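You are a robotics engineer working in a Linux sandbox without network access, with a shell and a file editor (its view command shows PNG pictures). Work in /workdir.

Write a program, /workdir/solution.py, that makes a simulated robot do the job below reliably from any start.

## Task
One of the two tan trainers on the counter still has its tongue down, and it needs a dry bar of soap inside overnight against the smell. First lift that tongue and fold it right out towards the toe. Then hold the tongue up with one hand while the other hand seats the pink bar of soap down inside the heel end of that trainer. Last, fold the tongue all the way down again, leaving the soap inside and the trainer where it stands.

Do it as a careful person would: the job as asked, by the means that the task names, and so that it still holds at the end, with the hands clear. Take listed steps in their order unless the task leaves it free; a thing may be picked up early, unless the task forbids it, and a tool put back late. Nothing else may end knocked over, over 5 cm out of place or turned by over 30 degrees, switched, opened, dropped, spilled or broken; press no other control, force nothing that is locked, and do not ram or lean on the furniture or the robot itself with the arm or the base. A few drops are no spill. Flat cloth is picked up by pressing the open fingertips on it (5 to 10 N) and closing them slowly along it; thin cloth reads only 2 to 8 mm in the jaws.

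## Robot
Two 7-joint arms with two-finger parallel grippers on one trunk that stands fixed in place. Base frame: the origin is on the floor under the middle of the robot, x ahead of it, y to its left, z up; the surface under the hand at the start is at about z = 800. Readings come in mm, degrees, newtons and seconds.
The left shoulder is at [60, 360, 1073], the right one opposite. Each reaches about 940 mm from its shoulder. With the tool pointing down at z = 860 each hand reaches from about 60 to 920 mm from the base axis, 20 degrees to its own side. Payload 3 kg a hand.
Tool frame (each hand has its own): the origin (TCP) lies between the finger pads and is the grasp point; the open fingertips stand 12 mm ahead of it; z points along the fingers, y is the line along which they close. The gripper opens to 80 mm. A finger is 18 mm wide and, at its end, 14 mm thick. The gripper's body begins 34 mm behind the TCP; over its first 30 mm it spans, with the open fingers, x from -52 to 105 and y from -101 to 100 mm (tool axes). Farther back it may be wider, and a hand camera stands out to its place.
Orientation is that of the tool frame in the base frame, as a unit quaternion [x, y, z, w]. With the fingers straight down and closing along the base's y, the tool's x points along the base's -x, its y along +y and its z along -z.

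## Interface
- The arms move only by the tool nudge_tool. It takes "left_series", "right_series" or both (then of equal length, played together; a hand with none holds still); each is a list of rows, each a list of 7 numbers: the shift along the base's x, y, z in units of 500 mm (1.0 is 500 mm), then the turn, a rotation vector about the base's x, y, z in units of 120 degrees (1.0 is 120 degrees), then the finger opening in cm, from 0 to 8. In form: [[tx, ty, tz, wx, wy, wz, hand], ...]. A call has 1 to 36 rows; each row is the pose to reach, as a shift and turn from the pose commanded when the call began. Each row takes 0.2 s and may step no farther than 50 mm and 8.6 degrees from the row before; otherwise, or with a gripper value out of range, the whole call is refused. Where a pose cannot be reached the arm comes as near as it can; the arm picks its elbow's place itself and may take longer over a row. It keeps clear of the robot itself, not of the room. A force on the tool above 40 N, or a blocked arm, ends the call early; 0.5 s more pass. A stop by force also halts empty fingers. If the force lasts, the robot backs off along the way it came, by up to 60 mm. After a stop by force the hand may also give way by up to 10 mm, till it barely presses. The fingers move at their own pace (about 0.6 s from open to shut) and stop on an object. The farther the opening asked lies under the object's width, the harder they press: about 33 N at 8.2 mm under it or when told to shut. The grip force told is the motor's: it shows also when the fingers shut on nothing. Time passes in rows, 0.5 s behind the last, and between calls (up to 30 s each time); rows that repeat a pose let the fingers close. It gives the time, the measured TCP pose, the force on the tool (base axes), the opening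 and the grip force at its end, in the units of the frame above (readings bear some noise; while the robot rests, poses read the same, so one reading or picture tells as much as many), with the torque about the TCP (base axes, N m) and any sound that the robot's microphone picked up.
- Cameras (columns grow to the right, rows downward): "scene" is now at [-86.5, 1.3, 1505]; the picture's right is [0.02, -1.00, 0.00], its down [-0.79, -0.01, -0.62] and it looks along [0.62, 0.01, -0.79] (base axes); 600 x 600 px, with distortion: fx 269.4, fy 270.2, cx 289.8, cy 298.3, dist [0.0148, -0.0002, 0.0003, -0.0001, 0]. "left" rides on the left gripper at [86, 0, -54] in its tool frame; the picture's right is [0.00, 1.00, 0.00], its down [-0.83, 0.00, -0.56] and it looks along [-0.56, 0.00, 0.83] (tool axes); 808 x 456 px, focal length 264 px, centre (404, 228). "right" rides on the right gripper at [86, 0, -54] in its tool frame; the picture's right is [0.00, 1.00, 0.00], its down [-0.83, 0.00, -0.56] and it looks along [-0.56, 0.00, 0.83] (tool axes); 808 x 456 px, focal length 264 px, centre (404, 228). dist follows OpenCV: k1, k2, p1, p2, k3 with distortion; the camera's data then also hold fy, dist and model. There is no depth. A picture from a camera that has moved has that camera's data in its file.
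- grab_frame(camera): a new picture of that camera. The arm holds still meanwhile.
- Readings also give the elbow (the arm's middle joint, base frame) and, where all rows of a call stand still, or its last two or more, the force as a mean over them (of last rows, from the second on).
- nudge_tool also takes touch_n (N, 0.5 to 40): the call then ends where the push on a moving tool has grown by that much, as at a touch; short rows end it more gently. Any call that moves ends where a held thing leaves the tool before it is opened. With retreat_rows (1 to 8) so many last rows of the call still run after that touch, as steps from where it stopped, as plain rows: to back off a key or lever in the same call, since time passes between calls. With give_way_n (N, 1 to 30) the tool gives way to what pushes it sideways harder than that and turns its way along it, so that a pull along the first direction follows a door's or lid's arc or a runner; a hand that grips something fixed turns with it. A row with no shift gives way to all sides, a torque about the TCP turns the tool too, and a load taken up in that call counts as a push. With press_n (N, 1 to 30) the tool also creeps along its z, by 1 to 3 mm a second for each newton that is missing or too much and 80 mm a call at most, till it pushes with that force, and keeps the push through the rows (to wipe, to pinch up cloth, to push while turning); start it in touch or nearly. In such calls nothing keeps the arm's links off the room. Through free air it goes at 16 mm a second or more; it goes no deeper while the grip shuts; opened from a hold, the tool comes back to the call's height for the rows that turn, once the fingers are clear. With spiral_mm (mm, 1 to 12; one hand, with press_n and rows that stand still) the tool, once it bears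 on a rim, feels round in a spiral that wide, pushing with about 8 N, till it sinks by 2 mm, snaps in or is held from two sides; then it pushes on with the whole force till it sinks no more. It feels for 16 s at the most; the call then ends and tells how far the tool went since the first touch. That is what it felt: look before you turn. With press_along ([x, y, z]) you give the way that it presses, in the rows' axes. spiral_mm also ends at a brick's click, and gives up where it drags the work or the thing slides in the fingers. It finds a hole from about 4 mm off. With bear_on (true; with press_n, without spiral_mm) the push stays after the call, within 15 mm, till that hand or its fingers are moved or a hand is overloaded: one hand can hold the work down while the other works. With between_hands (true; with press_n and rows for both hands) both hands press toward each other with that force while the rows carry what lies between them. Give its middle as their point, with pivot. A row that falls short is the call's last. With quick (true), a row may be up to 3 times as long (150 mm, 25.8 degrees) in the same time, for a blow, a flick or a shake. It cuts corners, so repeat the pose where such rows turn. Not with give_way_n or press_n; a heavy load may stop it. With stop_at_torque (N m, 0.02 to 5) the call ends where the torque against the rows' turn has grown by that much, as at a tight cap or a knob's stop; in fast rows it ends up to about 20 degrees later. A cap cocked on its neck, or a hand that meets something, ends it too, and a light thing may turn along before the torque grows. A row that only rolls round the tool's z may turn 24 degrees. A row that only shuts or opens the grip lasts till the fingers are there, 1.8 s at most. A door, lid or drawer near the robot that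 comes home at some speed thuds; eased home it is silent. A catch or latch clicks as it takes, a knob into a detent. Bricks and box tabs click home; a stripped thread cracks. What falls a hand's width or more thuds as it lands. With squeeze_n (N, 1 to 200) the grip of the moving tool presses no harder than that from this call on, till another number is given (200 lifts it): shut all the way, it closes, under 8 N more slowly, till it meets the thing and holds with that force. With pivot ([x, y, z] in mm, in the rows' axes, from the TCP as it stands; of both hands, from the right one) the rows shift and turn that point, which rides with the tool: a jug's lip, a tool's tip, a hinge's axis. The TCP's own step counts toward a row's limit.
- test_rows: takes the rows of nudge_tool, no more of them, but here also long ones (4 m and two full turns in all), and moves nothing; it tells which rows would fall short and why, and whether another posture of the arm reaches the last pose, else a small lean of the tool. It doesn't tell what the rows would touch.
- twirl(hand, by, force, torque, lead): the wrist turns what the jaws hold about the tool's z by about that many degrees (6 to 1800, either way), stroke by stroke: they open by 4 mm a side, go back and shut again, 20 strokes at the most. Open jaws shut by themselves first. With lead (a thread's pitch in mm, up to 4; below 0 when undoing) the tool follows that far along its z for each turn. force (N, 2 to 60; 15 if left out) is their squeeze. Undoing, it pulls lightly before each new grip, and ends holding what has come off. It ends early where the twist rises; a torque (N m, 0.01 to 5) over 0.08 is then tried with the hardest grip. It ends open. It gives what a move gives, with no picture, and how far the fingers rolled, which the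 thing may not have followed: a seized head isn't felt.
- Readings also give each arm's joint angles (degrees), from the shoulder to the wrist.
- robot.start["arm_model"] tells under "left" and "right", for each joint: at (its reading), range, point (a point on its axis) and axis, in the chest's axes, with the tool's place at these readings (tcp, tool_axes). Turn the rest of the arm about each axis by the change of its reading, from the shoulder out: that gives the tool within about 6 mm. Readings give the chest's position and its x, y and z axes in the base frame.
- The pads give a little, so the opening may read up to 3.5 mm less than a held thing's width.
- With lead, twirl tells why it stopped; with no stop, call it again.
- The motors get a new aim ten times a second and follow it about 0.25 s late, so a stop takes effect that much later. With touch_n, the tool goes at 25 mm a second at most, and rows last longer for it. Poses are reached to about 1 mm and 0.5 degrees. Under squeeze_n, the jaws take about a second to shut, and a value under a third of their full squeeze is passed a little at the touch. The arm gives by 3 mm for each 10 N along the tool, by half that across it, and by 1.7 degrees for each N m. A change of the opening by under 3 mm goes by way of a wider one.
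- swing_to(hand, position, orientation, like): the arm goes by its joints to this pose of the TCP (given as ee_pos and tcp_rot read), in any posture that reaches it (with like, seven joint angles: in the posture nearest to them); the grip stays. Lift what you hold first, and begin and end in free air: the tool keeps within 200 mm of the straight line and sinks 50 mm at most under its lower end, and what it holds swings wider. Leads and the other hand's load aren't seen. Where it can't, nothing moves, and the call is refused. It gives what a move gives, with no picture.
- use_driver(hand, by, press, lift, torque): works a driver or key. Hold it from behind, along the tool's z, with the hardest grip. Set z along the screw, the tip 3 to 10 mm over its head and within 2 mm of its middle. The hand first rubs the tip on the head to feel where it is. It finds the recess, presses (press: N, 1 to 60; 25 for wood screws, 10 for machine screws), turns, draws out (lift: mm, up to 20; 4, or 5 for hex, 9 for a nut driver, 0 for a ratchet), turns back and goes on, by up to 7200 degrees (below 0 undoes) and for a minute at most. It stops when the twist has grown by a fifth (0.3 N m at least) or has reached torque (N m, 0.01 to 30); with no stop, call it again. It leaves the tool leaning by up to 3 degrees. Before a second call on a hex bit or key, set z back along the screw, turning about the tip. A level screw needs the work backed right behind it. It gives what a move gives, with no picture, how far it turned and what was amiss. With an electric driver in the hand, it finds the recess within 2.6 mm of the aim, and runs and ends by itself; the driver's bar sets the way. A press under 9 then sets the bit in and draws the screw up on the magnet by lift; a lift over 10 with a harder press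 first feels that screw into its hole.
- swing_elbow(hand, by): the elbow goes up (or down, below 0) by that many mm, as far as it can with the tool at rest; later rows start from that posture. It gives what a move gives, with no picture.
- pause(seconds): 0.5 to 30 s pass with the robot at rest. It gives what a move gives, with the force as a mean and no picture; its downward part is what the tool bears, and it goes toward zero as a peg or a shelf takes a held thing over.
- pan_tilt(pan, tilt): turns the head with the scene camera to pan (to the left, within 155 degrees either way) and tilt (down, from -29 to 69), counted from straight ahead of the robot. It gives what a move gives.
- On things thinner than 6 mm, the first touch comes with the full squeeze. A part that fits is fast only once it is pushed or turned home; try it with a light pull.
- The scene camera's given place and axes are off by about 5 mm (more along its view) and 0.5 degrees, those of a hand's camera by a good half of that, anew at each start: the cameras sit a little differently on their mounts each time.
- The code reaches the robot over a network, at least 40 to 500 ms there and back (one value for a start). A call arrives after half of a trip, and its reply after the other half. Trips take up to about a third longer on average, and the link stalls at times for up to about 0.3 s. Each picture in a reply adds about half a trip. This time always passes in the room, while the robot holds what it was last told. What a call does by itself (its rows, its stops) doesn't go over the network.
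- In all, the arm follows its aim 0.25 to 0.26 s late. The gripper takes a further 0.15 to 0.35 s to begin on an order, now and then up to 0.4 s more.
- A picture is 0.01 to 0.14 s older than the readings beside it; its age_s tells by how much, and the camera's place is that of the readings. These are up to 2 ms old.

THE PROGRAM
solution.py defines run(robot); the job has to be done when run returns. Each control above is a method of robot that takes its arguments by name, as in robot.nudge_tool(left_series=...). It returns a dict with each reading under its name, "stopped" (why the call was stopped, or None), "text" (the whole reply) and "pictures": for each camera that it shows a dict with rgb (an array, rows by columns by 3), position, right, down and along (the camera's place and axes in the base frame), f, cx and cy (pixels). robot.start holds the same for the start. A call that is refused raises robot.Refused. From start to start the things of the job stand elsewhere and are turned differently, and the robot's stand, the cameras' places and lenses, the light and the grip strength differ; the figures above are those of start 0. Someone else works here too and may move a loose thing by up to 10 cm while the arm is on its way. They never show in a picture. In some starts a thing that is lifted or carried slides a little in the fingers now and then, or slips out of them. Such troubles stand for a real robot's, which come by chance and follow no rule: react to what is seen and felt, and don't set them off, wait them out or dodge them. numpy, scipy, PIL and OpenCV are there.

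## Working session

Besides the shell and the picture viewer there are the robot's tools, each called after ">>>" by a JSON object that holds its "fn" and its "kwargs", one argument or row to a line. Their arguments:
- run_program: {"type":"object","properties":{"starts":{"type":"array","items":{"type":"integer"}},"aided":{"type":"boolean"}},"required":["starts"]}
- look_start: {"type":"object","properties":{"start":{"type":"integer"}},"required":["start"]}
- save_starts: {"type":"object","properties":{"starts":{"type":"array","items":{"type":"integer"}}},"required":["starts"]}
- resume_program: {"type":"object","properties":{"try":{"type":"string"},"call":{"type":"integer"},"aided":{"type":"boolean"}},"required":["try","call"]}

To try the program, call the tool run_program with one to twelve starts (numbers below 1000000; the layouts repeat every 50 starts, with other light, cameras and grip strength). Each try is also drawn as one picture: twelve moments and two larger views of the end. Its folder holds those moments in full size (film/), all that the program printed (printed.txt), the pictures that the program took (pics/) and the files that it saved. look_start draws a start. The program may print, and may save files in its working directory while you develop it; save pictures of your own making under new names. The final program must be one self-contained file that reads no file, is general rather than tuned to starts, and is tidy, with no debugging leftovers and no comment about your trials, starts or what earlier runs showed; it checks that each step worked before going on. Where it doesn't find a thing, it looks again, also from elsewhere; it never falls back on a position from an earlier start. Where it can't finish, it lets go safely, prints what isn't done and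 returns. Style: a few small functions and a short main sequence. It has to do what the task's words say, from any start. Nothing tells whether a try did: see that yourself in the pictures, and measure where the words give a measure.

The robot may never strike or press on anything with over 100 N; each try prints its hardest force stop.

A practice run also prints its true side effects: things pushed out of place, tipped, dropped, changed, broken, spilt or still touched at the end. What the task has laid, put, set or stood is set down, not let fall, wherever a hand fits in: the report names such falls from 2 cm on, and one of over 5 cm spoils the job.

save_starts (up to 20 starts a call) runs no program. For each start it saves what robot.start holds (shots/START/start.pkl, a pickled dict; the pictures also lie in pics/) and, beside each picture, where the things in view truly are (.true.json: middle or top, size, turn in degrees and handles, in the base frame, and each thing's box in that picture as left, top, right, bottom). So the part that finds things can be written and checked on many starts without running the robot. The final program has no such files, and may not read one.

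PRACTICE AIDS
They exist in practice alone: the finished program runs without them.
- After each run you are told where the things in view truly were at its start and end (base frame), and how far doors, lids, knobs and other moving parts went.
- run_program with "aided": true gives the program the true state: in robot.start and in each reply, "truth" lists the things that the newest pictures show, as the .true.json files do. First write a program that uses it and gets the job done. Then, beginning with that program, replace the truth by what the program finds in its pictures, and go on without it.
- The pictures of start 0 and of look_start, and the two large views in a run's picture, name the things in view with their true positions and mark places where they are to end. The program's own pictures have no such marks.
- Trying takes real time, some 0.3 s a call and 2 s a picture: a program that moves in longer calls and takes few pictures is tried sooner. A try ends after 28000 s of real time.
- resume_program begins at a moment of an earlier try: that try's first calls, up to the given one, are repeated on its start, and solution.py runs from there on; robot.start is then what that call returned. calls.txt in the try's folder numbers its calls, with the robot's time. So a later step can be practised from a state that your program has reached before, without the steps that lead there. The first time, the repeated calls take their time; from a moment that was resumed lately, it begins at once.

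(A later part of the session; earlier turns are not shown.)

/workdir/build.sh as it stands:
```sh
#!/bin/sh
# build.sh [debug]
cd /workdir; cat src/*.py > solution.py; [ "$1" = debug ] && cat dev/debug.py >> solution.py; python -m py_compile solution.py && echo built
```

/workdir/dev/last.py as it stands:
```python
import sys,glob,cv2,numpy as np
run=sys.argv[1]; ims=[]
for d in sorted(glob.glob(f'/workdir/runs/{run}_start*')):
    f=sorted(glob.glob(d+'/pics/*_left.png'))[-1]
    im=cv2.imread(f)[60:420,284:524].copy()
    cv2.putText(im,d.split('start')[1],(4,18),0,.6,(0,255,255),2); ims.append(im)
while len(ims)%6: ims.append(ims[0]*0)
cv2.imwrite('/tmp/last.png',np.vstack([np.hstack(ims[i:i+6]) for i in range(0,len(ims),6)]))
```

```bash
cd /workdir && for s in 23 54 0 31 49 60; do echo == $s; grep -E "BEFORE|WAITED|lower_soap|lay_flat" runs/074_start$s/trace.txt | sed -E 's/ j \[[^]]*\] elbow \[[^]]*\]//; s/ tongue.*//' | cut -c1-170; done
```

```text
== 23
BEFORE 188.4 at [-140.8, -3.4, 890.9] F [-0.4 -0.8  0.5] w 28.0 | soap [-144.2, -3.5, 877.0] y-169 t94 z[838.0, 917.0]
WAITED 191.7 at [-140.5, -3.6, 890.9] F [-0.6 -0.2  0.2] w 32.7 | soap [-146.4, -4.2, 864.0] y-169 t95 z[830.0, 898.0]
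  193 lower_soap done | soap [-146.4, -4.2, 864.0] y-169 t95 z[830.0, 898.0]
  250 lay_flat done | soap [-149.9, -0.7, 851.0] y-165 t175 z[833.0, 870.0]
== 54
BEFORE 138.3 at [-140.9, -4.0, 890.3] F [ 0.2 -0.4  0.3] w 28.2 | soap [-143.9, -4.1, 877.0] y11 t84 z[837.0, 917.0]
WAITED 141.2 at [-140.7, -4.1, 890.3] F [0.6 0.7 0.2] w 33.0 | soap [-144.9, -3.9, 864.0] y11 t84 z[830.0, 898.0]
  143 lower_soap done | soap [-144.9, -3.9, 864.0] y11 t84 z[830.0, 898.0]
  194 lay_flat done | soap [-136.9, 3.0, 850.0] y13 t168 z[826.0, 874.0]
== 0
BEFORE 130.1 at [-141.9, -3.6, 891.2] F [ 0.4  0.3 -1. ] w 28.4 | soap [-146.2, -3.6, 877.0] y11 t84 z[837.0, 918.0]
WAITED 132.9 at [-141.9, -3.6, 891.0] F [-0.2  0.4  0.9] w 33.3 | soap [-146.2, -3.6, 864.0] y12 t84 z[830.0, 898.0]
  134 lower_soap done | soap [-146.2, -3.6, 864.0] y12 t84 z[830.0, 898.0]
  181 lay_flat done | soap [-141.3, 2.8, 851.0] y13 t168 z[827.0, 874.0]
== 31
BEFORE 489.3 at [-141.0, -3.4, 890.7] F [0.3 0.6 0. ] w 26.7 | soap [-145.1, -3.7, 873.0] y-171 t82 z[833.0, 914.0]
WAITED 492.7 at [-140.8, -3.3, 890.9] F [ 0.  -0.5  0.2] w 31.7 | soap [-152.3, -4.7, 865.0] y-173 t84 z[830.0, 899.0]
  495 lower_soap done | soap [-152.3, -4.7, 865.0] y-173 t84 z[830.0, 899.0]
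  551 lay_flat done | soap [-145.2, 2.4, 851.0] y-164 t5 z[832.0, 870.0]
== 49
BEFORE 134.1 at [-141.4, -3.9, 891.0] F [-0.3 -0.2  0. ] w 27.9 | soap [-145.0, -4.0, 876.0] y5 t89 z[837.0, 915.0]
WAITED 137.3 at [-141.3, -4.0, 890.9] F [0.4 0.4 0.3] w 32.8 | soap [-146.2, -6.9, 864.0] y4 t84 z[830.0, 898.0]
  139 lower_soap done | soap [-146.2, -6.9, 864.0] y4 t84 z[830.0, 898.0]
  187 lay_flat done | soap [-147.8, 0.2, 851.0] y9 t171 z[829.0, 873.0]
== 60
BEFORE 135.0 at [-141.5, -2.9, 890.3] F [ 0.4 -0.7  0.2] w 27.7 | soap [-145.0, -3.5, 877.0] y-170 t96 z[837.0, 917.0]
WAITED 137.7 at [-141.4, -3.0, 891.0] F [ 0.8 -0.1 -0.4] w 32.3 | soap [-152.1, -3.5, 865.0] y-170 t95 z[830.0, 899.0]
  139 lower_soap done | soap [-152.1, -3.5, 865.0] y-170 t95 z[830.0, 899.0]
  188 lay_flat done | soap [-147.6, -0.1, 851.0] y-163 t175 z[832.0, 870.0]
```

```bash
cd /workdir && ./build.sh && cp -r src dev/src_075; wc -l solution.py; awk 'length>120' solution.py | wc -l; grep -n -E "truth|_log|open\(|debug" solution.py; diff <(cat dev/src_069/*.py) solution.py
```

```text
built
890 solution.py
0
720a721,731
> def release_soap(right):
>     """Opens the fingers as low in the collar as it leaves them room to."""
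>     for height in (891, 894, 897):
>         right.move(right.pose.raised(max(0, height - right.pose.place[2])))
>         right.set_opening(33)
>         if right.width > 30.5:
>             return
>         right.grip('soap thickness')
>     raise Failed('the fingers cannot open in the collar')
> 
> 
738c749
<             right.set_opening(33)
---
>             release_soap(right)
```

>>> {"fn": "run_program", "kwargs": {
  "starts": [923,903,935,949,931,920,900,946,908,942,927,917],
  "aided": false
}}

```text
start 923: the program ran to its end; ended at 288 s after 172 calls; force stops 0; side effects: none; picture: runs/075_start923/film.png
truly, at the start (base frame, mm): right shoe tongue middle [652.0, 64.0, 904.0], turned to -0.0 degrees (shut 0.0, open 160.0); bar of soap middle [472.0, -214.0, 815.0], turned 122.0 degrees; inside of the right trainer top [645.0, 61.0, 836.0], turned 8.0 degrees; tile cleaner bottle trigger middle [847.0, -306.0, 1025.0], turned to -0.0 degrees (shut 0.0, open 20.0); left tan trainer middle [661.0, 192.0, 861.0], turned 10.0 degrees; toothbrush middle [688.0, 338.0, 863.0], turned 51.0 degrees; dial middle [720.0, -350.0, 848.0], turned to 0.0 degrees (shut 0.0, open 355.0); dryer door middle [596.0, -606.0, 1022.0], turned to 0.0 degrees (shut 0.0, open 115.0); tile cleaner bottle middle [860.0, -340.0, 935.0], turned -70.0 degrees; right tan trainer middle [644.0, 63.0, 861.0], turned 8.0 degrees; clear plastic box middle [697.0, 336.0, 830.0], turned -78.0 degrees; left shoe tongue middle [786.0, 214.0, 892.0], turned to 159.7 degrees (shut 0.0, open 160.0); sponge middle [750.0, -265.0, 816.0]; kitchen timer middle [720.0, -350.0, 817.0], turned -100.0 degrees; shoelace middle [582.0, -336.0, 802.0]; shoelace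 middle [583.0, -191.0, 802.0]
truly, at the end (base frame, mm): right shoe tongue middle [656.0, 63.0, 904.0], turned to -0.0 degrees (shut 0.0, open 160.0); bar of soap middle [570.0, 45.0, 851.0], turned -179.0 degrees; inside of the right trainer top [649.0, 60.0, 836.0], turned 9.0 degrees; dryer door middle [596.0, -606.0, 1022.0], turned to 0.0 degrees (shut 0.0, open 115.0); toothbrush middle [688.0, 338.0, 863.0], turned 51.0 degrees; shoelace middle [582.0, -336.0, 802.0]
truly, parts that move: right shoe tongue turns from 0 (shut) to 160 (open) degrees: -0 at the start, -0 to 160 on the way, -0 at the end; tile cleaner bottle trigger turns from 0 (shut) to 20 (open) degrees: -0 at the start, -0 to -0 on the way, -0 at the end; dial turns from 0 (shut) to 355 (open) degrees: 0 at the start, 0 to 0 on the way, 0 at the end; dryer door turns from 0 (shut) to 115 (open) degrees: 0 at the start, 0 to 0 on the way, 0 at the end; left shoe tongue turns from 0 (shut) to 160 (open) degrees: 159.7 at the start, 159.7 to 159.7 on the way, 159.7 at the end
Done: the soap lies in the heel and the tongue is down.

start 903: the program ran to its end; ended at 315 s after 166 calls; force stops 0; side effects: none; picture: runs/075_start903/film.png
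truly, at the start (base frame, mm): right shoe tongue middle [652.0, 64.0, 904.0], turned to -0.0 degrees (shut 0.0, open 160.0); bar of soap middle [480.0, -172.0, 815.0], turned -98.0 degrees; inside of the right trainer top [645.0, 61.0, 836.0], turned 8.0 degrees; toothbrush middle [688.0, 338.0, 863.0], turned 51.0 degrees; tile cleaner bottle trigger middle [847.0, -306.0, 1025.0], turned to -0.0 degrees (shut 0.0, open 20.0); left tan trainer middle [661.0, 192.0, 861.0], turned 10.0 degrees; left shoe tongue middle [786.0, 214.0, 892.0], turned to 159.7 degrees (shut 0.0, open 160.0); clear plastic box middle [697.0, 336.0, 830.0], turned -78.0 degrees; clear lid middle [696.0, 341.0, 802.0], turned -78.0 degrees; bottle cap middle [904.0, 126.0, 1028.0], turned -140.0 degrees; right tan trainer middle [644.0, 63.0, 861.0], turned 8.0 degrees; dial middle [720.0, -350.0, 848.0], turned to 0.0 degrees (shut 0.0, open 355.0); shoelace middle [583.0, -191.0, 802.0]; shoelace middle [582.0, -336.0, 802.0]; sponge middle [750.0, -265.0, 816.0]; kitchen timer middle [720.0, -350.0, 817.0], turned -100.0 degrees
truly, at the end (base frame, mm): right shoe tongue middle [655.0, 66.0, 904.0], turned to -0.0 degrees (shut 0.0, open 160.0); bar of soap middle [569.0, 50.0, 851.0], turned 179.0 degrees; inside of the right trainer top [648.0, 62.0, 836.0], turned 8.0 degrees; dryer door middle [596.0, -606.0, 1022.0], turned to 0.0 degrees (shut 0.0, open 115.0); toothbrush middle [688.0, 338.0, 863.0], turned 51.0 degrees; shoelace middle [582.0, -336.0, 802.0]
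truly, parts that move: right shoe tongue turns from 0 (shut) to 160 (open) degrees: -0 at the start, -0 to 159.5 on the way, -0 at the end; tile cleaner bottle trigger turns from 0 (shut) to 20 (open) degrees: -0 at the start, -0 to -0 on the way, -0 at the end; left shoe tongue turns from 0 (shut) to 160 (open) degrees: 159.7 at the start, 159.7 to 159.7 on the way, 159.7 at the end; dial turns from 0 (shut) to 355 (open) degrees: 0 at the start, 0 to 0 on the way, 0 at the end; dryer door turns from 0 (shut) to 115 (open) degrees: 0 at the start, 0 to 0 on the way, 0 at the end
Done: the soap lies in the heel and the tongue is down.

start 935: the program ran to its end; ended at 342 s after 175 calls; force stops 0; side effects: none; picture: runs/075_start935/film.png
truly, at the start (base frame, mm): right shoe tongue middle [602.0, 115.0, 904.0], turned to -0.0 degrees (shut 0.0, open 160.0); bar of soap middle [558.0, -26.0, 815.0], turned 14.0 degrees; inside of the right trainer top [595.0, 111.0, 836.0], turned 8.0 degrees; toothbrush middle [638.0, 388.0, 863.0], turned 51.0 degrees; left shoe tongue middle [736.0, 264.0, 892.0], turned to 159.7 degrees (shut 0.0, open 160.0); tile cleaner bottle trigger middle [797.0, -256.0, 1025.0], turned to -0.0 degrees (shut 0.0, open 20.0); left tan trainer middle [611.0, 242.0, 861.0], turned 10.0 degrees; clear plastic box middle [647.0, 387.0, 830.0], turned -78.0 degrees; bottle cap middle [854.0, 176.0, 1028.0], turned -140.0 degrees; clear lid middle [646.0, 391.0, 802.0], turned -78.0 degrees; dial middle [670.0, -300.0, 848.0], turned to 0.0 degrees (shut 0.0, open 355.0); shoelace middle [533.0, -141.0, 802.0]; right tan trainer middle [594.0, 113.0, 861.0], turned 8.0 degrees; shoelace middle [532.0, -285.0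, 802.0]; sponge middle [700.0, -215.0, 816.0]; bottle cap middle [942.0, 217.0, 1118.0], turned -125.0 degrees
truly, at the end (base frame, mm): right shoe tongue middle [601.0, 118.0, 904.0], turned to -0.0 degrees (shut 0.0, open 160.0); bar of soap middle [517.0, 102.0, 851.0], turned 1.0 degrees; inside of the right trainer top [594.0, 114.0, 836.0], turned 8.0 degrees; dryer door middle [546.0, -556.0, 1022.0], turned to 0.0 degrees (shut 0.0, open 115.0); toothbrush middle [638.0, 388.0, 863.0], turned 51.0 degrees; clear plastic box middle [647.0, 387.0, 830.0], turned -78.0 degrees; left tan trainer middle [611.0, 242.0, 861.0], turned 10.0 degrees; shoelace middle [532.0, -285.0, 802.0]; clear lid middle [646.0, 391.0, 802.0], turned -78.0 degrees; dryer heat knob middle [547.0, -625.0, 836.0], turned to 0.0 degrees (shut 0.0, open 90.0)
truly, parts that move: right shoe tongue turns from 0 (shut) to 160 (open) degrees: -0 at the start, -0 to 159.5 on the way, -0 at the end; left shoe tongue turns from 0 (shut) to 160 (open) degrees: 159.7 at the start, 159.7 to 159.7 on the way, 159.7 at the end; tile cleaner bottle trigger turns from 0 (shut) to 20 (open) degrees: -0 at the start, -0 to -0 on the way, -0 at the end; dial turns from 0 (shut) to 355 (open) degrees: 0 at the start, 0 to 0 on the way, 0 at the end; dryer door turns from 0 (shut) to 115 (open) degrees: 0 at the start, 0 to 0 on the way, 0 at the end; dryer heat knob turns from 0 (shut) to 90 (open) degrees: 0 at the start, 0 to 0 on the way, 0 at the end
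Done: the soap lies in the heel and the tongue is down.

start 949: the program ran to its end; ended at 252 s after 160 calls; force stops 0; side effects: none; picture: runs/075_start949/film.png
truly, at the start (base frame, mm): right shoe tongue middle [541.0, 24.0, 904.0], turned to -0.0 degrees (shut 0.0, open 160.0); bar of soap middle [399.0, -162.0, 815.0], turned 88.0 degrees; inside of the right trainer top [534.0, 21.0, 836.0], turned 4.0 degrees; toothbrush middle [688.0, 338.0, 863.0], turned 51.0 degrees; left shoe tongue middle [786.0, 214.0, 892.0], turned to 159.7 degrees (shut 0.0, open 160.0); tile cleaner bottle trigger middle [847.0, -306.0, 1025.0], turned to -0.0 degrees (shut 0.0, open 20.0); left tan trainer middle [661.0, 192.0, 861.0], turned 10.0 degrees; clear plastic box middle [697.0, 336.0, 830.0], turned -78.0 degrees; bottle cap middle [904.0, 126.0, 1028.0], turned -140.0 degrees; clear lid middle [696.0, 341.0, 802.0], turned -78.0 degrees; dryer door middle [596.0, -606.0, 1022.0], turned to 0.0 degrees (shut 0.0, open 115.0); bottle cap middle [992.0, 167.0, 1118.0], turned -125.0 degrees; dial middle [720.0, -350.0, 848.0], turned to 0.0 degrees (shut 0.0, open 355.0); spray head middle [819.0, 633.0, 1105.0], turned to 0.0 degrees (shut -25.0, open 30.0); shoe soap bottle middle [904.0, 126.0, 916.0], turned -140.0 degrees; shoelace middle [582.0, -336.0, 802.0]
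truly, at the end (base frame, mm): right shoe tongue middle [539.0, 23.0, 904.0], turned to -0.0 degrees (shut 0.0, open 160.0); bar of soap middle [460.0, 15.0, 850.0], turned -6.0 degrees; inside of the right trainer top [532.0, 20.0, 836.0], turned 5.0 degrees; dryer door middle [596.0, -606.0, 1022.0], turned to 0.0 degrees (shut 0.0, open 115.0); toothbrush middle [688.0, 338.0, 863.0], turned 51.0 degrees; shoelace middle [582.0, -336.0, 802.0]
truly, parts that move: right shoe tongue turns from 0 (shut) to 160 (open) degrees: -0 at the start, -0 to 159.7 on the way, -0 at the end; left shoe tongue turns from 0 (shut) to 160 (open) degrees: 159.7 at the start, 159.7 to 159.7 on the way, 159.7 at the end; tile cleaner bottle trigger turns from 0 (shut) to 20 (open) degrees: -0 at the start, -0 to -0 on the way, -0 at the end; dryer door turns from 0 (shut) to 115 (open) degrees: 0 at the start, 0 to 0 on the way, 0 at the end; dial turns from 0 (shut) to 355 (open) degrees: 0 at the start, 0 to 0 on the way, 0 at the end; spray head turns from -25 (shut) to 30 (open) degrees: 0 at the start, 0 to 0 on the way, 0 at the end
Done: the soap lies in the heel and the tongue is down.

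start 931: the program ran to its end; ended at 360 s after 210 calls; force stops 0; side effects: none; picture: runs/075_start931/film.png
truly, at the start (base frame, mm): right shoe tongue middle [702.0, 15.0, 904.0], turned to -0.0 degrees (shut 0.0, open 160.0); bar of soap middle [458.0, -180.0, 815.0], turned -100.0 degrees; inside of the right trainer top [695.0, 11.0, 836.0], turned 8.0 degrees; shoelace middle [633.0, -241.0, 802.0]; shoelace middle [632.0, -385.0, 802.0]; tile cleaner bottle trigger middle [897.0, -356.0, 1025.0], turned to -0.0 degrees (shut 0.0, open 20.0); dial middle [770.0, -400.0, 848.0], turned to 0.0 degrees (shut 0.0, open 355.0); dryer door middle [646.0, -656.0, 1022.0], turned to 0.0 degrees (shut 0.0, open 115.0); left tan trainer middle [711.0, 142.0, 861.0], turned 10.0 degrees; toothbrush middle [738.0, 288.0, 863.0], turned 51.0 degrees; kitchen timer middle [770.0, -400.0, 817.0], turned -100.0 degrees; sponge middle [800.0, -315.0, 816.0]; right tan trainer middle [694.0, 13.0, 861.0], turned 8.0 degrees; left shoe tongue middle [836.0, 164.0, 892.0], turned to 159.7 degrees (shut 0.0, open 160.0); clear plastic box middle [747.0, 287.0, 830.0], turned -78.0 degrees; clear lid middle [746.0, 291.0, 802.0], turned -78.0 degrees
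truly, at the end (base frame, mm): right shoe tongue middle [702.0, 16.0, 904.0], turned to -0.0 degrees (shut 0.0, open 160.0); bar of soap middle [627.0, 4.0, 850.0], turned 3.0 degrees; inside of the right trainer top [695.0, 12.0, 836.0], turned 9.0 degrees; dryer door middle [646.0, -656.0, 1022.0], turned to 0.0 degrees (shut 0.0, open 115.0)
truly, parts that move: right shoe tongue turns from 0 (shut) to 160 (open) degrees: -0 at the start, -0 to 159.7 on the way, -0 at the end; tile cleaner bottle trigger turns from 0 (shut) to 20 (open) degrees: -0 at the start, -0 to -0 on the way, -0 at the end; dial turns from 0 (shut) to 355 (open) degrees: 0 at the start, 0 to 0 on the way, 0 at the end; dryer door turns from 0 (shut) to 115 (open) degrees: 0 at the start, 0 to 0 on the way, 0 at the end; left shoe tongue turns from 0 (shut) to 160 (open) degrees: 159.7 at the start, 159.7 to 159.7 on the way, 159.7 at the end
Looking at the soap again: stopped in row 10 (left hand): the held thing left the tool; the commanded pose is now the measured one.
Looking at the soap again: stopped in row 7 (left hand): the held thing left the tool; the commanded pose is now the measured one.
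Done: the soap lies in the heel and the tongue is down.

start 920: the program ran to its end; ended at 291 s after 156 calls; force stops 0; side effects: none; picture: runs/075_start920/film.png
truly, at the start (base frame, mm): right shoe tongue middle [702.0, 64.0, 904.0], turned to -0.0 degrees (shut 0.0, open 160.0); bar of soap middle [489.0, -174.0, 815.0], turned 7.0 degrees; inside of the right trainer top [695.0, 61.0, 836.0], turned 8.0 degrees; tile cleaner bottle trigger middle [897.0, -306.0, 1025.0], turned to -0.0 degrees (shut 0.0, open 20.0); shoelace middle [633.0, -191.0, 802.0]; shoelace middle [632.0, -336.0, 802.0]; dial middle [770.0, -350.0, 848.0], turned to 0.0 degrees (shut 0.0, open 355.0); sponge middle [800.0, -265.0, 816.0]; toothbrush middle [738.0, 338.0, 863.0], turned 51.0 degrees; kitchen timer middle [770.0, -350.0, 817.0], turned -100.0 degrees; dryer door middle [646.0, -606.0, 1022.0], turned to 0.0 degrees (shut 0.0, open 115.0); tile cleaner bottle middle [910.0, -340.0, 935.0], turned -70.0 degrees; spray switch middle [849.0, 637.0, 1125.0], turned to -0.0 degrees (shut 0.0, open 22.0); clear plastic box middle [747.0, 336.0, 830.0], turned -78.0 degrees; left tan trainer middle [711.0, 192.0, 861.0], turned 10.0 degrees; left shoe tongue middle [836.0, 214.0, 892.0], turned to 159.7 degrees (shut 0.0, open 160.0)
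truly, at the end (base frame, mm): right shoe tongue middle [700.0, 62.0, 904.0], turned to -0.0 degrees (shut 0.0, open 160.0); bar of soap middle [620.0, 47.0, 851.0], turned 0.0 degrees; inside of the right trainer top [693.0, 59.0, 836.0], turned 9.0 degrees; dryer door middle [646.0, -606.0, 1022.0], turned to 0.0 degrees (shut 0.0, open 115.0)
truly, parts that move: right shoe tongue turns from 0 (shut) to 160 (open) degrees: -0 at the start, -0 to 159.3 on the way, -0 at the end; tile cleaner bottle trigger turns from 0 (shut) to 20 (open) degrees: -0 at the start, -0 to -0 on the way, -0 at the end; dial turns from 0 (shut) to 355 (open) degrees: 0 at the start, 0 to 0 on the way, 0 at the end; dryer door turns from 0 (shut) to 115 (open) degrees: 0 at the start, 0 to 0 on the way, 0 at the end; spray switch turns from 0 (shut) to 22 (open) degrees: -0 at the start, -0 to -0 on the way, -0 at the end; left shoe tongue turns from 0 (shut) to 160 (open) degrees: 159.7 at the start, 159.7 to 159.7 on the way, 159.7 at the end
Done: the soap lies in the heel and the tongue is down.

start 900: the program ran to its end; ended at 288 s after 160 calls; force stops 0; side effects: none; picture: runs/075_start900/film.png
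truly, at the start (base frame, mm): right shoe tongue middle [652.0, 64.0, 904.0], turned to -0.0 degrees (shut 0.0, open 160.0); bar of soap middle [370.0, -86.0, 815.0], turned -7.0 degrees; inside of the right trainer top [645.0, 61.0, 836.0], turned 8.0 degrees; tile cleaner bottle trigger middle [847.0, -306.0, 1025.0], turned to -0.0 degrees (shut 0.0, open 20.0); shoelace middle [583.0, -191.0, 802.0]; dial middle [720.0, -350.0, 848.0], turned to 0.0 degrees (shut 0.0, open 355.0); sponge middle [750.0, -265.0, 816.0]; tile cleaner bottle middle [860.0, -340.0, 935.0], turned -70.0 degrees; left tan trainer middle [661.0, 192.0, 861.0], turned 10.0 degrees; kitchen timer middle [720.0, -350.0, 817.0], turned -100.0 degrees; shoelace middle [582.0, -336.0, 802.0]; toothbrush middle [688.0, 338.0, 863.0], turned 51.0 degrees; yellow-green cloth middle [832.0, -108.0, 806.0]; right tan trainer middle [644.0, 63.0, 861.0], turned 8.0 degrees; clear plastic box middle [697.0, 336.0, 830.0], turned -78.0 degrees; left shoe tongue middle [786.0, 214.0, 892.0], turned to 159.7 degrees (shut 0.0, open 160.0)
truly, at the end (base frame, mm): right shoe tongue middle [649.0, 64.0, 904.0], turned to -0.0 degrees (shut 0.0, open 160.0); bar of soap middle [570.0, 50.0, 850.0], turned -3.0 degrees; inside of the right trainer top [642.0, 61.0, 836.0], turned 9.0 degrees; dryer door middle [596.0, -606.0, 1022.0], turned to 0.0 degrees (shut 0.0, open 115.0); toothbrush middle [688.0, 338.0, 863.0], turned 51.0 degrees; shoelace middle [582.0, -336.0, 802.0]
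truly, parts that move: right shoe tongue turns from 0 (shut) to 160 (open) degrees: -0 at the start, -0 to 158.4 on the way, -0 at the end; tile cleaner bottle trigger turns from 0 (shut) to 20 (open) degrees: -0 at the start, -0 to -0 on the way, -0 at the end; dial turns from 0 (shut) to 355 (open) degrees: 0 at the start, 0 to 0 on the way, 0 at the end; left shoe tongue turns from 0 (shut) to 160 (open) degrees: 159.7 at the start, 159.7 to 159.7 on the way, 159.7 at the end; dryer door turns from 0 (shut) to 115 (open) degrees: 0 at the start, 0 to 0 on the way, 0 at the end
Done: the soap lies in the heel and the tongue is down.

start 946: the program ran to its end; ended at 484 s after 263 calls; force stops 0; side effects: none; picture: runs/075_start946/film.png
truly, at the start (base frame, mm): right shoe tongue middle [702.0, 64.0, 904.0], turned to -0.0 degrees (shut 0.0, open 160.0); bar of soap middle [513.0, -94.0, 815.0], turned 18.0 degrees; inside of the right trainer top [695.0, 61.0, 836.0], turned 8.0 degrees; tile cleaner bottle trigger middle [897.0, -306.0, 1025.0], turned to -0.0 degrees (shut 0.0, open 20.0); toothbrush middle [738.0, 338.0, 863.0], turned 51.0 degrees; left tan trainer middle [711.0, 192.0, 861.0], turned 10.0 degrees; left shoe tongue middle [836.0, 214.0, 892.0], turned to 159.7 degrees (shut 0.0, open 160.0); shoelace middle [633.0, -191.0, 802.0]; dial middle [770.0, -350.0, 848.0], turned to 0.0 degrees (shut 0.0, open 355.0); clear plastic box middle [747.0, 336.0, 830.0], turned -78.0 degrees; sponge middle [800.0, -265.0, 816.0]; shoelace middle [632.0, -336.0, 802.0]; right tan trainer middle [694.0, 63.0, 861.0], turned 8.0 degrees; clear lid middle [746.0, 341.0, 802.0], turned -78.0 degrees; kitchen timer middle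 [770.0, -350.0, 817.0], turned -100.0 degrees; bottle cap middle [954.0, 126.0, 1028.0], turned -140.0 degrees
truly, at the end (base frame, mm): right shoe tongue middle [701.0, 65.0, 904.0], turned to -0.0 degrees (shut 0.0, open 160.0); bar of soap middle [617.0, 49.0, 851.0], turned 1.0 degrees; inside of the right trainer top [695.0, 62.0, 836.0], turned 9.0 degrees; dryer door middle [646.0, -606.0, 1022.0], turned to 0.0 degrees (shut 0.0, open 115.0)
truly, parts that move: right shoe tongue turns from 0 (shut) to 160 (open) degrees: -0 at the start, -0 to 158.9 on the way, -0 at the end; tile cleaner bottle trigger turns from 0 (shut) to 20 (open) degrees: -0 at the start, -0 to -0 on the way, -0 at the end; left shoe tongue turns from 0 (shut) to 160 (open) degrees: 159.7 at the start, 159.7 to 159.7 on the way, 159.7 at the end; dial turns from 0 (shut) to 355 (open) degrees: 0 at the start, 0 to 0 on the way, 0 at the end; dryer door turns from 0 (shut) to 115 (open) degrees: 0 at the start, 0 to 0 on the way, 0 at the end
Looking at the soap again: stopped in row 1 (left hand): the held thing left the tool; the commanded pose is now the measured one.
Looking at the soap again: stopped in row 9 (left hand): the held thing left the tool; the commanded pose is now the measured one.
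Looking at the soap again: stopped in row 11 (left hand): the held thing left the tool; the commanded pose is now the measured one.
Done: the soap lies in the heel and the tongue is down.

start 908: the program ran to its end; ended at 271 s after 158 calls; force stops 0; side effects: none; picture: runs/075_start908/film.png
truly, at the start (base frame, mm): right shoe tongue middle [652.0, 64.0, 904.0], turned to -0.0 degrees (shut 0.0, open 160.0); bar of soap middle [450.0, -211.0, 815.0], turned -104.0 degrees; inside of the right trainer top [645.0, 61.0, 836.0], turned 8.0 degrees; bottle cap middle [904.0, 126.0, 1028.0], turned -140.0 degrees; left shoe tongue middle [786.0, 214.0, 892.0], turned to 159.7 degrees (shut 0.0, open 160.0); toothbrush middle [688.0, 338.0, 863.0], turned 51.0 degrees; left tan trainer middle [661.0, 192.0, 861.0], turned 10.0 degrees; bottle cap middle [992.0, 167.0, 1118.0], turned -125.0 degrees; tile cleaner bottle trigger middle [847.0, -306.0, 1025.0], turned to -0.0 degrees (shut 0.0, open 20.0); clear plastic box middle [697.0, 336.0, 830.0], turned -78.0 degrees; clear lid middle [696.0, 341.0, 802.0], turned -78.0 degrees; right tan trainer middle [644.0, 63.0, 861.0], turned 8.0 degrees; shoelace middle [583.0, -191.0, 802.0]; shoe soap bottle middle [904.0, 126.0, 916.0], turned -140.0 degrees; shoelace middle [582.0, -336.0, 802.0]; dial middle [720.0, -350.0, 848.0], turned to 0.0 degrees (shut 0.0, open 355.0)
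truly, at the end (base frame, mm): right shoe tongue middle [649.0, 66.0, 904.0], turned to -0.0 degrees (shut 0.0, open 160.0); bar of soap middle [560.0, 46.0, 851.0], turned 180.0 degrees; inside of the right trainer top [642.0, 62.0, 836.0], turned 9.0 degrees; dryer door middle [596.0, -606.0, 1022.0], turned to 0.0 degrees (shut 0.0, open 115.0); toothbrush middle [688.0, 338.0, 863.0], turned 51.0 degrees; shoelace middle [582.0, -336.0, 802.0]
truly, parts that move: right shoe tongue turns from 0 (shut) to 160 (open) degrees: -0 at the start, -0 to 159.3 on the way, -0 at the end; left shoe tongue turns from 0 (shut) to 160 (open) degrees: 159.7 at the start, 159.7 to 159.7 on the way, 159.7 at the end; tile cleaner bottle trigger turns from 0 (shut) to 20 (open) degrees: -0 at the start, -0 to -0 on the way, -0 at the end; dial turns from 0 (shut) to 355 (open) degrees: 0 at the start, 0 to 0 on the way, 0 at the end; dryer door turns from 0 (shut) to 115 (open) degrees: 0 at the start, 0 to 0 on the way, 0 at the end
Done: the soap lies in the heel and the tongue is down.

start 942: the program ran to its end; ended at 277 s after 172 calls; force stops 0; side effects: none; picture: runs/075_start942/film.png
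truly, at the start (base frame, mm): right shoe tongue middle [652.0, 14.0, 904.0], turned to -0.0 degrees (shut 0.0, open 160.0); bar of soap middle [468.0, -209.0, 815.0], turned 129.0 degrees; inside of the right trainer top [645.0, 11.0, 836.0], turned 8.0 degrees; tile cleaner bottle trigger middle [847.0, -356.0, 1025.0], turned to -0.0 degrees (shut 0.0, open 20.0); toothbrush middle [688.0, 288.0, 863.0], turned 51.0 degrees; spray switch middle [799.0, 587.0, 1125.0], turned to -0.0 degrees (shut 0.0, open 22.0); spray head middle [819.0, 583.0, 1105.0], turned to 0.0 degrees (shut -25.0, open 30.0); left shoe tongue middle [786.0, 164.0, 892.0], turned to 159.7 degrees (shut 0.0, open 160.0); dial middle [720.0, -400.0, 848.0], turned to 0.0 degrees (shut 0.0, open 355.0); bottle cap middle [904.0, 76.0, 1028.0], turned -140.0 degrees; shoelace middle [583.0, -241.0, 802.0]; clear plastic box middle [697.0, 286.0, 830.0], turned -78.0 degrees; sponge middle [750.0, -315.0, 816.0]; bottle cap middle [992.0, 117.0, 1118.0], turned -125.0 degrees; tile cleaner bottle middle [860.0, -390.0, 935.0], turned -70.0 degrees; left tan trainer middle [661.0, 142.0, 861.0], turned 10.0 degrees
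truly, at the end (base frame, mm): right shoe tongue middle [651.0, 14.0, 904.0], turned to -0.0 degrees (shut 0.0, open 160.0); bar of soap middle [566.0, -1.0, 851.0], turned -179.0 degrees; inside of the right trainer top [645.0, 10.0, 836.0], turned 7.0 degrees; dryer door middle [595.0, -656.0, 1022.0], turned to 0.0 degrees (shut 0.0, open 115.0); shoelace middle [582.0, -386.0, 802.0]; dark grey rag middle [539.0, 665.0, 807.0]; toothbrush middle [688.0, 288.0, 863.0], turned 51.0 degrees
truly, parts that move: right shoe tongue turns from 0 (shut) to 160 (open) degrees: -0 at the start, -0 to 160 on the way, -0 at the end; tile cleaner bottle trigger turns from 0 (shut) to 20 (open) degrees: -0 at the start, -0 to -0 on the way, -0 at the end; spray switch turns from 0 (shut) to 22 (open) degrees: -0 at the start, -0 to -0 on the way, -0 at the end; spray head turns from -25 (shut) to 30 (open) degrees: 0 at the start, 0 to 0 on the way, 0 at the end; left shoe tongue turns from 0 (shut) to 160 (open) degrees: 159.7 at the start, 159.7 to 159.7 on the way, 159.7 at the end; dial turns from 0 (shut) to 355 (open) degrees: 0 at the start, 0 to 0 on the way, 0 at the end; dryer door turns from 0 (shut) to 115 (open) degrees: 0 at the start, 0 to 0 on the way, 0 at the end
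Done: the soap lies in the heel and the tongue is down.

start 927: the program ran to its end; ended at 270 s after 158 calls; force stops 0; side effects: none; picture: runs/075_start927/film.png
truly, at the start (base frame, mm): right shoe tongue middle [602.0, 64.0, 904.0], turned to -0.0 degrees (shut 0.0, open 160.0); bar of soap middle [372.0, -92.0, 815.0], turned 157.0 degrees; inside of the right trainer top [595.0, 61.0, 836.0], turned 8.0 degrees; bottle cap middle [854.0, 126.0, 1028.0], turned -140.0 degrees; bottle cap middle [942.0, 167.0, 1118.0], turned -125.0 degrees; left shoe tongue middle [736.0, 214.0, 892.0], turned to 159.7 degrees (shut 0.0, open 160.0); tile cleaner bottle trigger middle [797.0, -306.0, 1025.0], turned to -0.0 degrees (shut 0.0, open 20.0); shoelace middle [533.0, -191.0, 802.0]; toothbrush middle [638.0, 338.0, 863.0], turned 51.0 degrees; left tan trainer middle [611.0, 192.0, 861.0], turned 10.0 degrees; clear plastic box middle [647.0, 336.0, 830.0], turned -78.0 degrees; dial middle [670.0, -350.0, 848.0], turned to 0.0 degrees (shut 0.0, open 355.0); shoelace middle [532.0, -336.0, 802.0]; right tan trainer middle [594.0, 63.0, 861.0], turned 8.0 degrees; spray switch middle [749.0, 637.0, 1125.0], turned to -0.0 degrees (shut 0.0, open 22.0); shoe soap bottle middle [854.0, 126.0, 916.0], turned -140.0 degrees
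truly, at the end (base frame, mm): right shoe tongue middle [602.0, 67.0, 904.0], turned to -0.0 degrees (shut 0.0, open 160.0); bar of soap middle [514.0, 49.0, 851.0], turned -180.0 degrees; inside of the right trainer top [595.0, 63.0, 836.0], turned 8.0 degrees; dryer door middle [546.0, -606.0, 1022.0], turned to 0.0 degrees (shut 0.0, open 115.0); toothbrush middle [638.0, 338.0, 863.0], turned 51.0 degrees; shoelace middle [532.0, -336.0, 802.0]; clear plastic box middle [647.0, 336.0, 830.0], turned -78.0 degrees; clear lid middle [646.0, 341.0, 802.0], turned -78.0 degrees; left tan trainer middle [611.0, 192.0, 861.0], turned 10.0 degrees
truly, parts that move: right shoe tongue turns from 0 (shut) to 160 (open) degrees: -0 at the start, -0 to 159.2 on the way, -0 at the end; left shoe tongue turns from 0 (shut) to 160 (open) degrees: 159.7 at the start, 159.7 to 159.7 on the way, 159.7 at the end; tile cleaner bottle trigger turns from 0 (shut) to 20 (open) degrees: -0 at the start, -0 to -0 on the way, -0 at the end; dial turns from 0 (shut) to 355 (open) degrees: 0 at the start, 0 to 0 on the way, 0 at the end; spray switch turns from 0 (shut) to 22 (open) degrees: -0 at the start, -0 to -0 on the way, -0 at the end; dryer door turns from 0 (shut) to 115 (open) degrees: 0 at the start, 0 to 0 on the way, 0 at the end
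Done: the soap lies in the heel and the tongue is down.

start 917: the program ran to its end; ended at 298 s after 160 calls; force stops 0; side effects: none; picture: runs/075_start917/film.png
truly, at the start (base frame, mm): right shoe tongue middle [652.0, 65.0, 904.0], turned to -0.0 degrees (shut 0.0, open 160.0); bar of soap middle [365.0, -69.0, 815.0], turned 79.0 degrees; inside of the right trainer top [645.0, 61.0, 836.0], turned 8.0 degrees; tile cleaner bottle trigger middle [847.0, -306.0, 1025.0], turned to -0.0 degrees (shut 0.0, open 20.0); toothbrush middle [688.0, 338.0, 863.0], turned 51.0 degrees; left shoe tongue middle [786.0, 214.0, 892.0], turned to 159.7 degrees (shut 0.0, open 160.0); left tan trainer middle [661.0, 192.0, 861.0], turned 10.0 degrees; bottle cap middle [904.0, 126.0, 1028.0], turned -140.0 degrees; dial middle [720.0, -350.0, 848.0], turned to 0.0 degrees (shut 0.0, open 355.0); tile cleaner bottle middle [860.0, -340.0, 935.0], turned -70.0 degrees; clear plastic box middle [697.0, 337.0, 830.0], turned -78.0 degrees; sponge middle [750.0, -265.0, 816.0]; shoelace middle [583.0, -191.0, 802.0]; kitchen timer middle [720.0, -350.0, 817.0], turned -100.0 degrees; clear lid middle [696.0, 341.0, 802.0], turned -78.0 degrees; bottle cap middle [992.0, 167.0, 1118.0], turned -125.0 degrees
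truly, at the end (base frame, mm): right shoe tongue middle [652.0, 63.0, 904.0], turned to -0.0 degrees (shut 0.0, open 160.0); bar of soap middle [571.0, 48.0, 851.0], turned -1.0 degrees; inside of the right trainer top [645.0, 59.0, 836.0], turned 8.0 degrees; dryer door middle [596.0, -606.0, 1022.0], turned to 0.0 degrees (shut 0.0, open 115.0); toothbrush middle [688.0, 338.0, 863.0], turned 51.0 degrees; shoelace middle [582.0, -335.0, 802.0]
truly, parts that move: right shoe tongue turns from 0 (shut) to 160 (open) degrees: -0 at the start, -0 to 159.9 on the way, -0 at the end; tile cleaner bottle trigger turns from 0 (shut) to 20 (open) degrees: -0 at the start, -0 to -0 on the way, -0 at the end; left shoe tongue turns from 0 (shut) to 160 (open) degrees: 159.7 at the start, 159.7 to 159.7 on the way, 159.7 at the end; dial turns from 0 (shut) to 355 (open) degrees: 0 at the start, 0 to 0 on the way, 0 at the end; dryer door turns from 0 (shut) to 115 (open) degrees: 0 at the start, 0 to 0 on the way, 0 at the end
Done: the soap lies in the heel and the tongue is down.
```

```bash
cd /workdir; python dev/last.py 075; cmp solution.py runs/075_start946/solution.py && echo same
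```

```text
same
```

View /tmp/last.png

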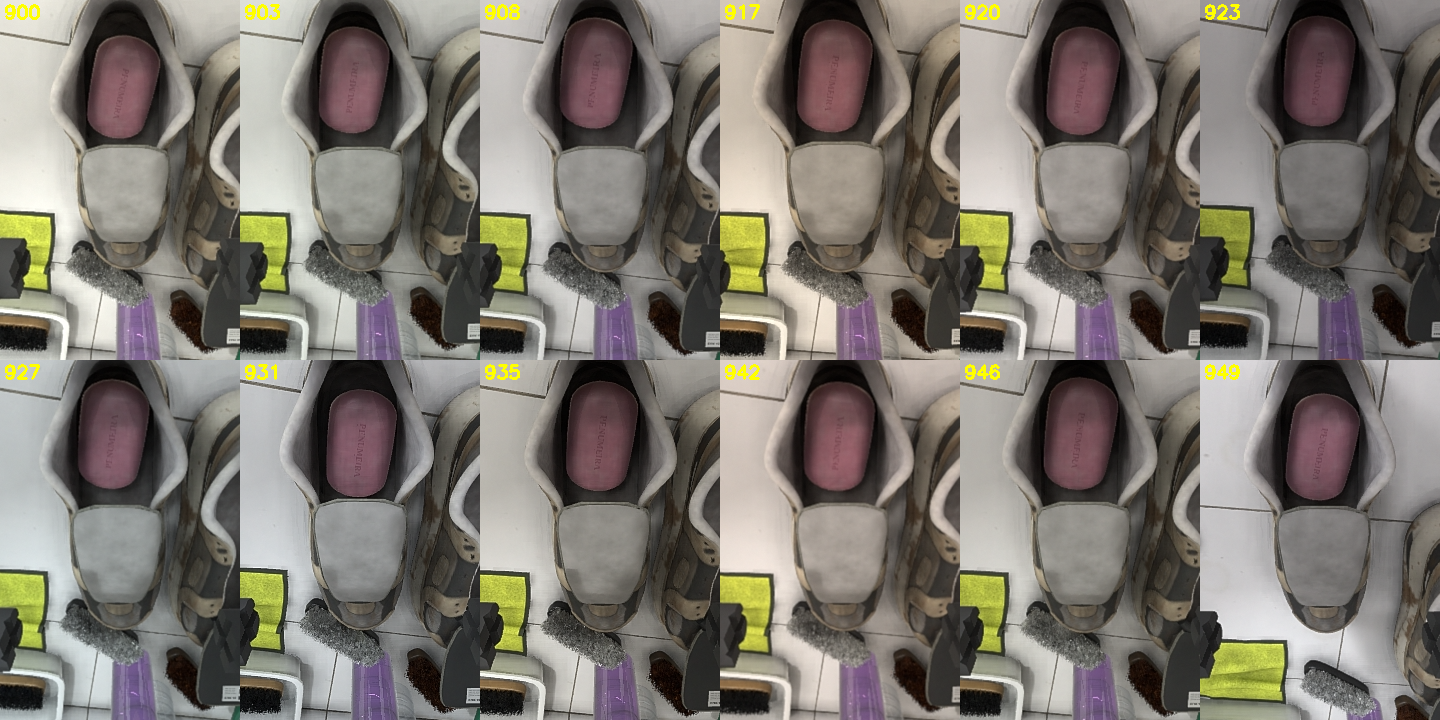

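View /workdir/runs/075_start946/film.png

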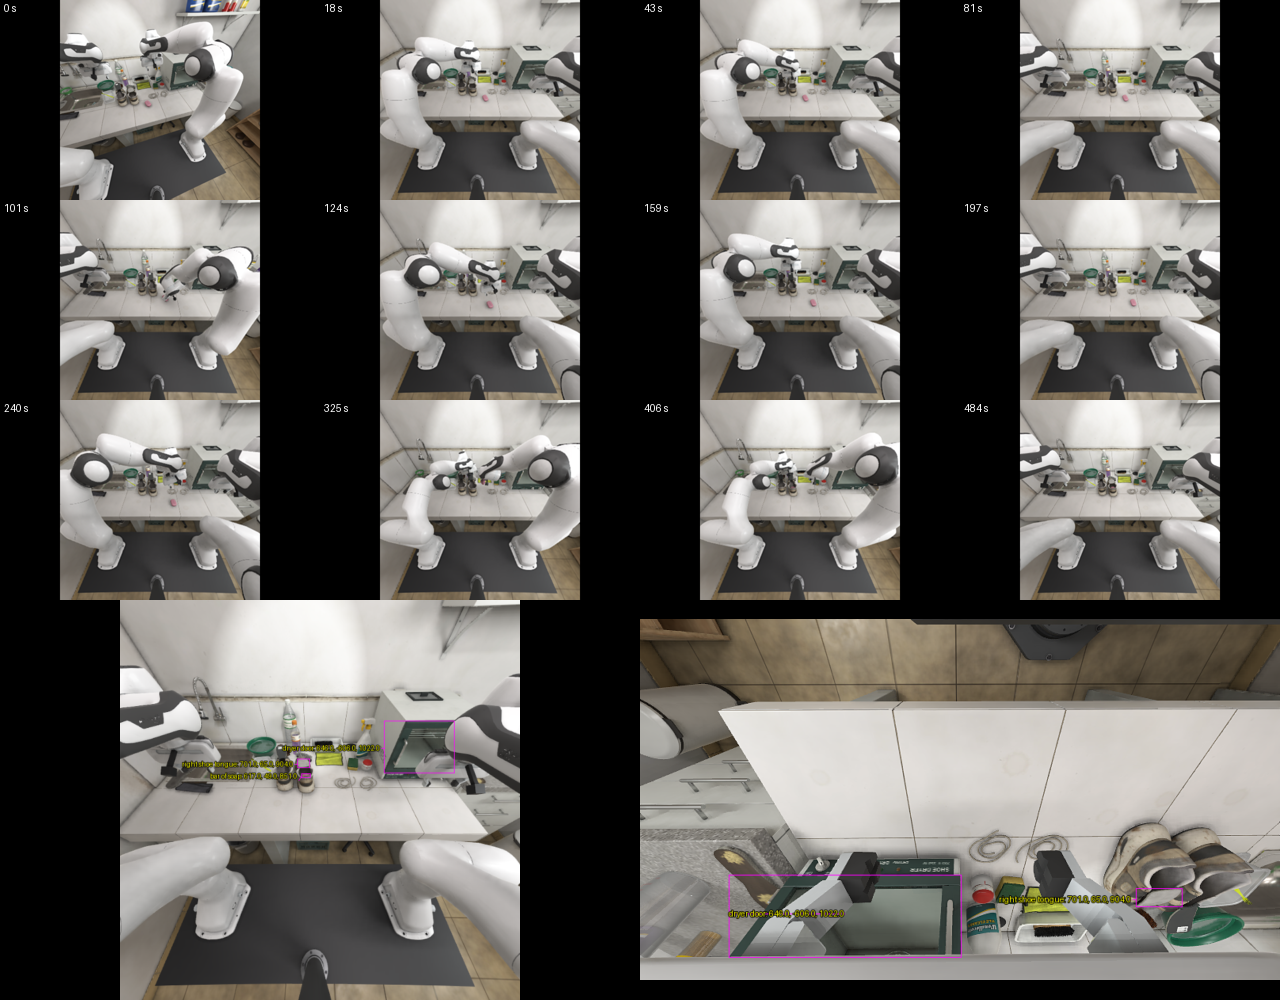

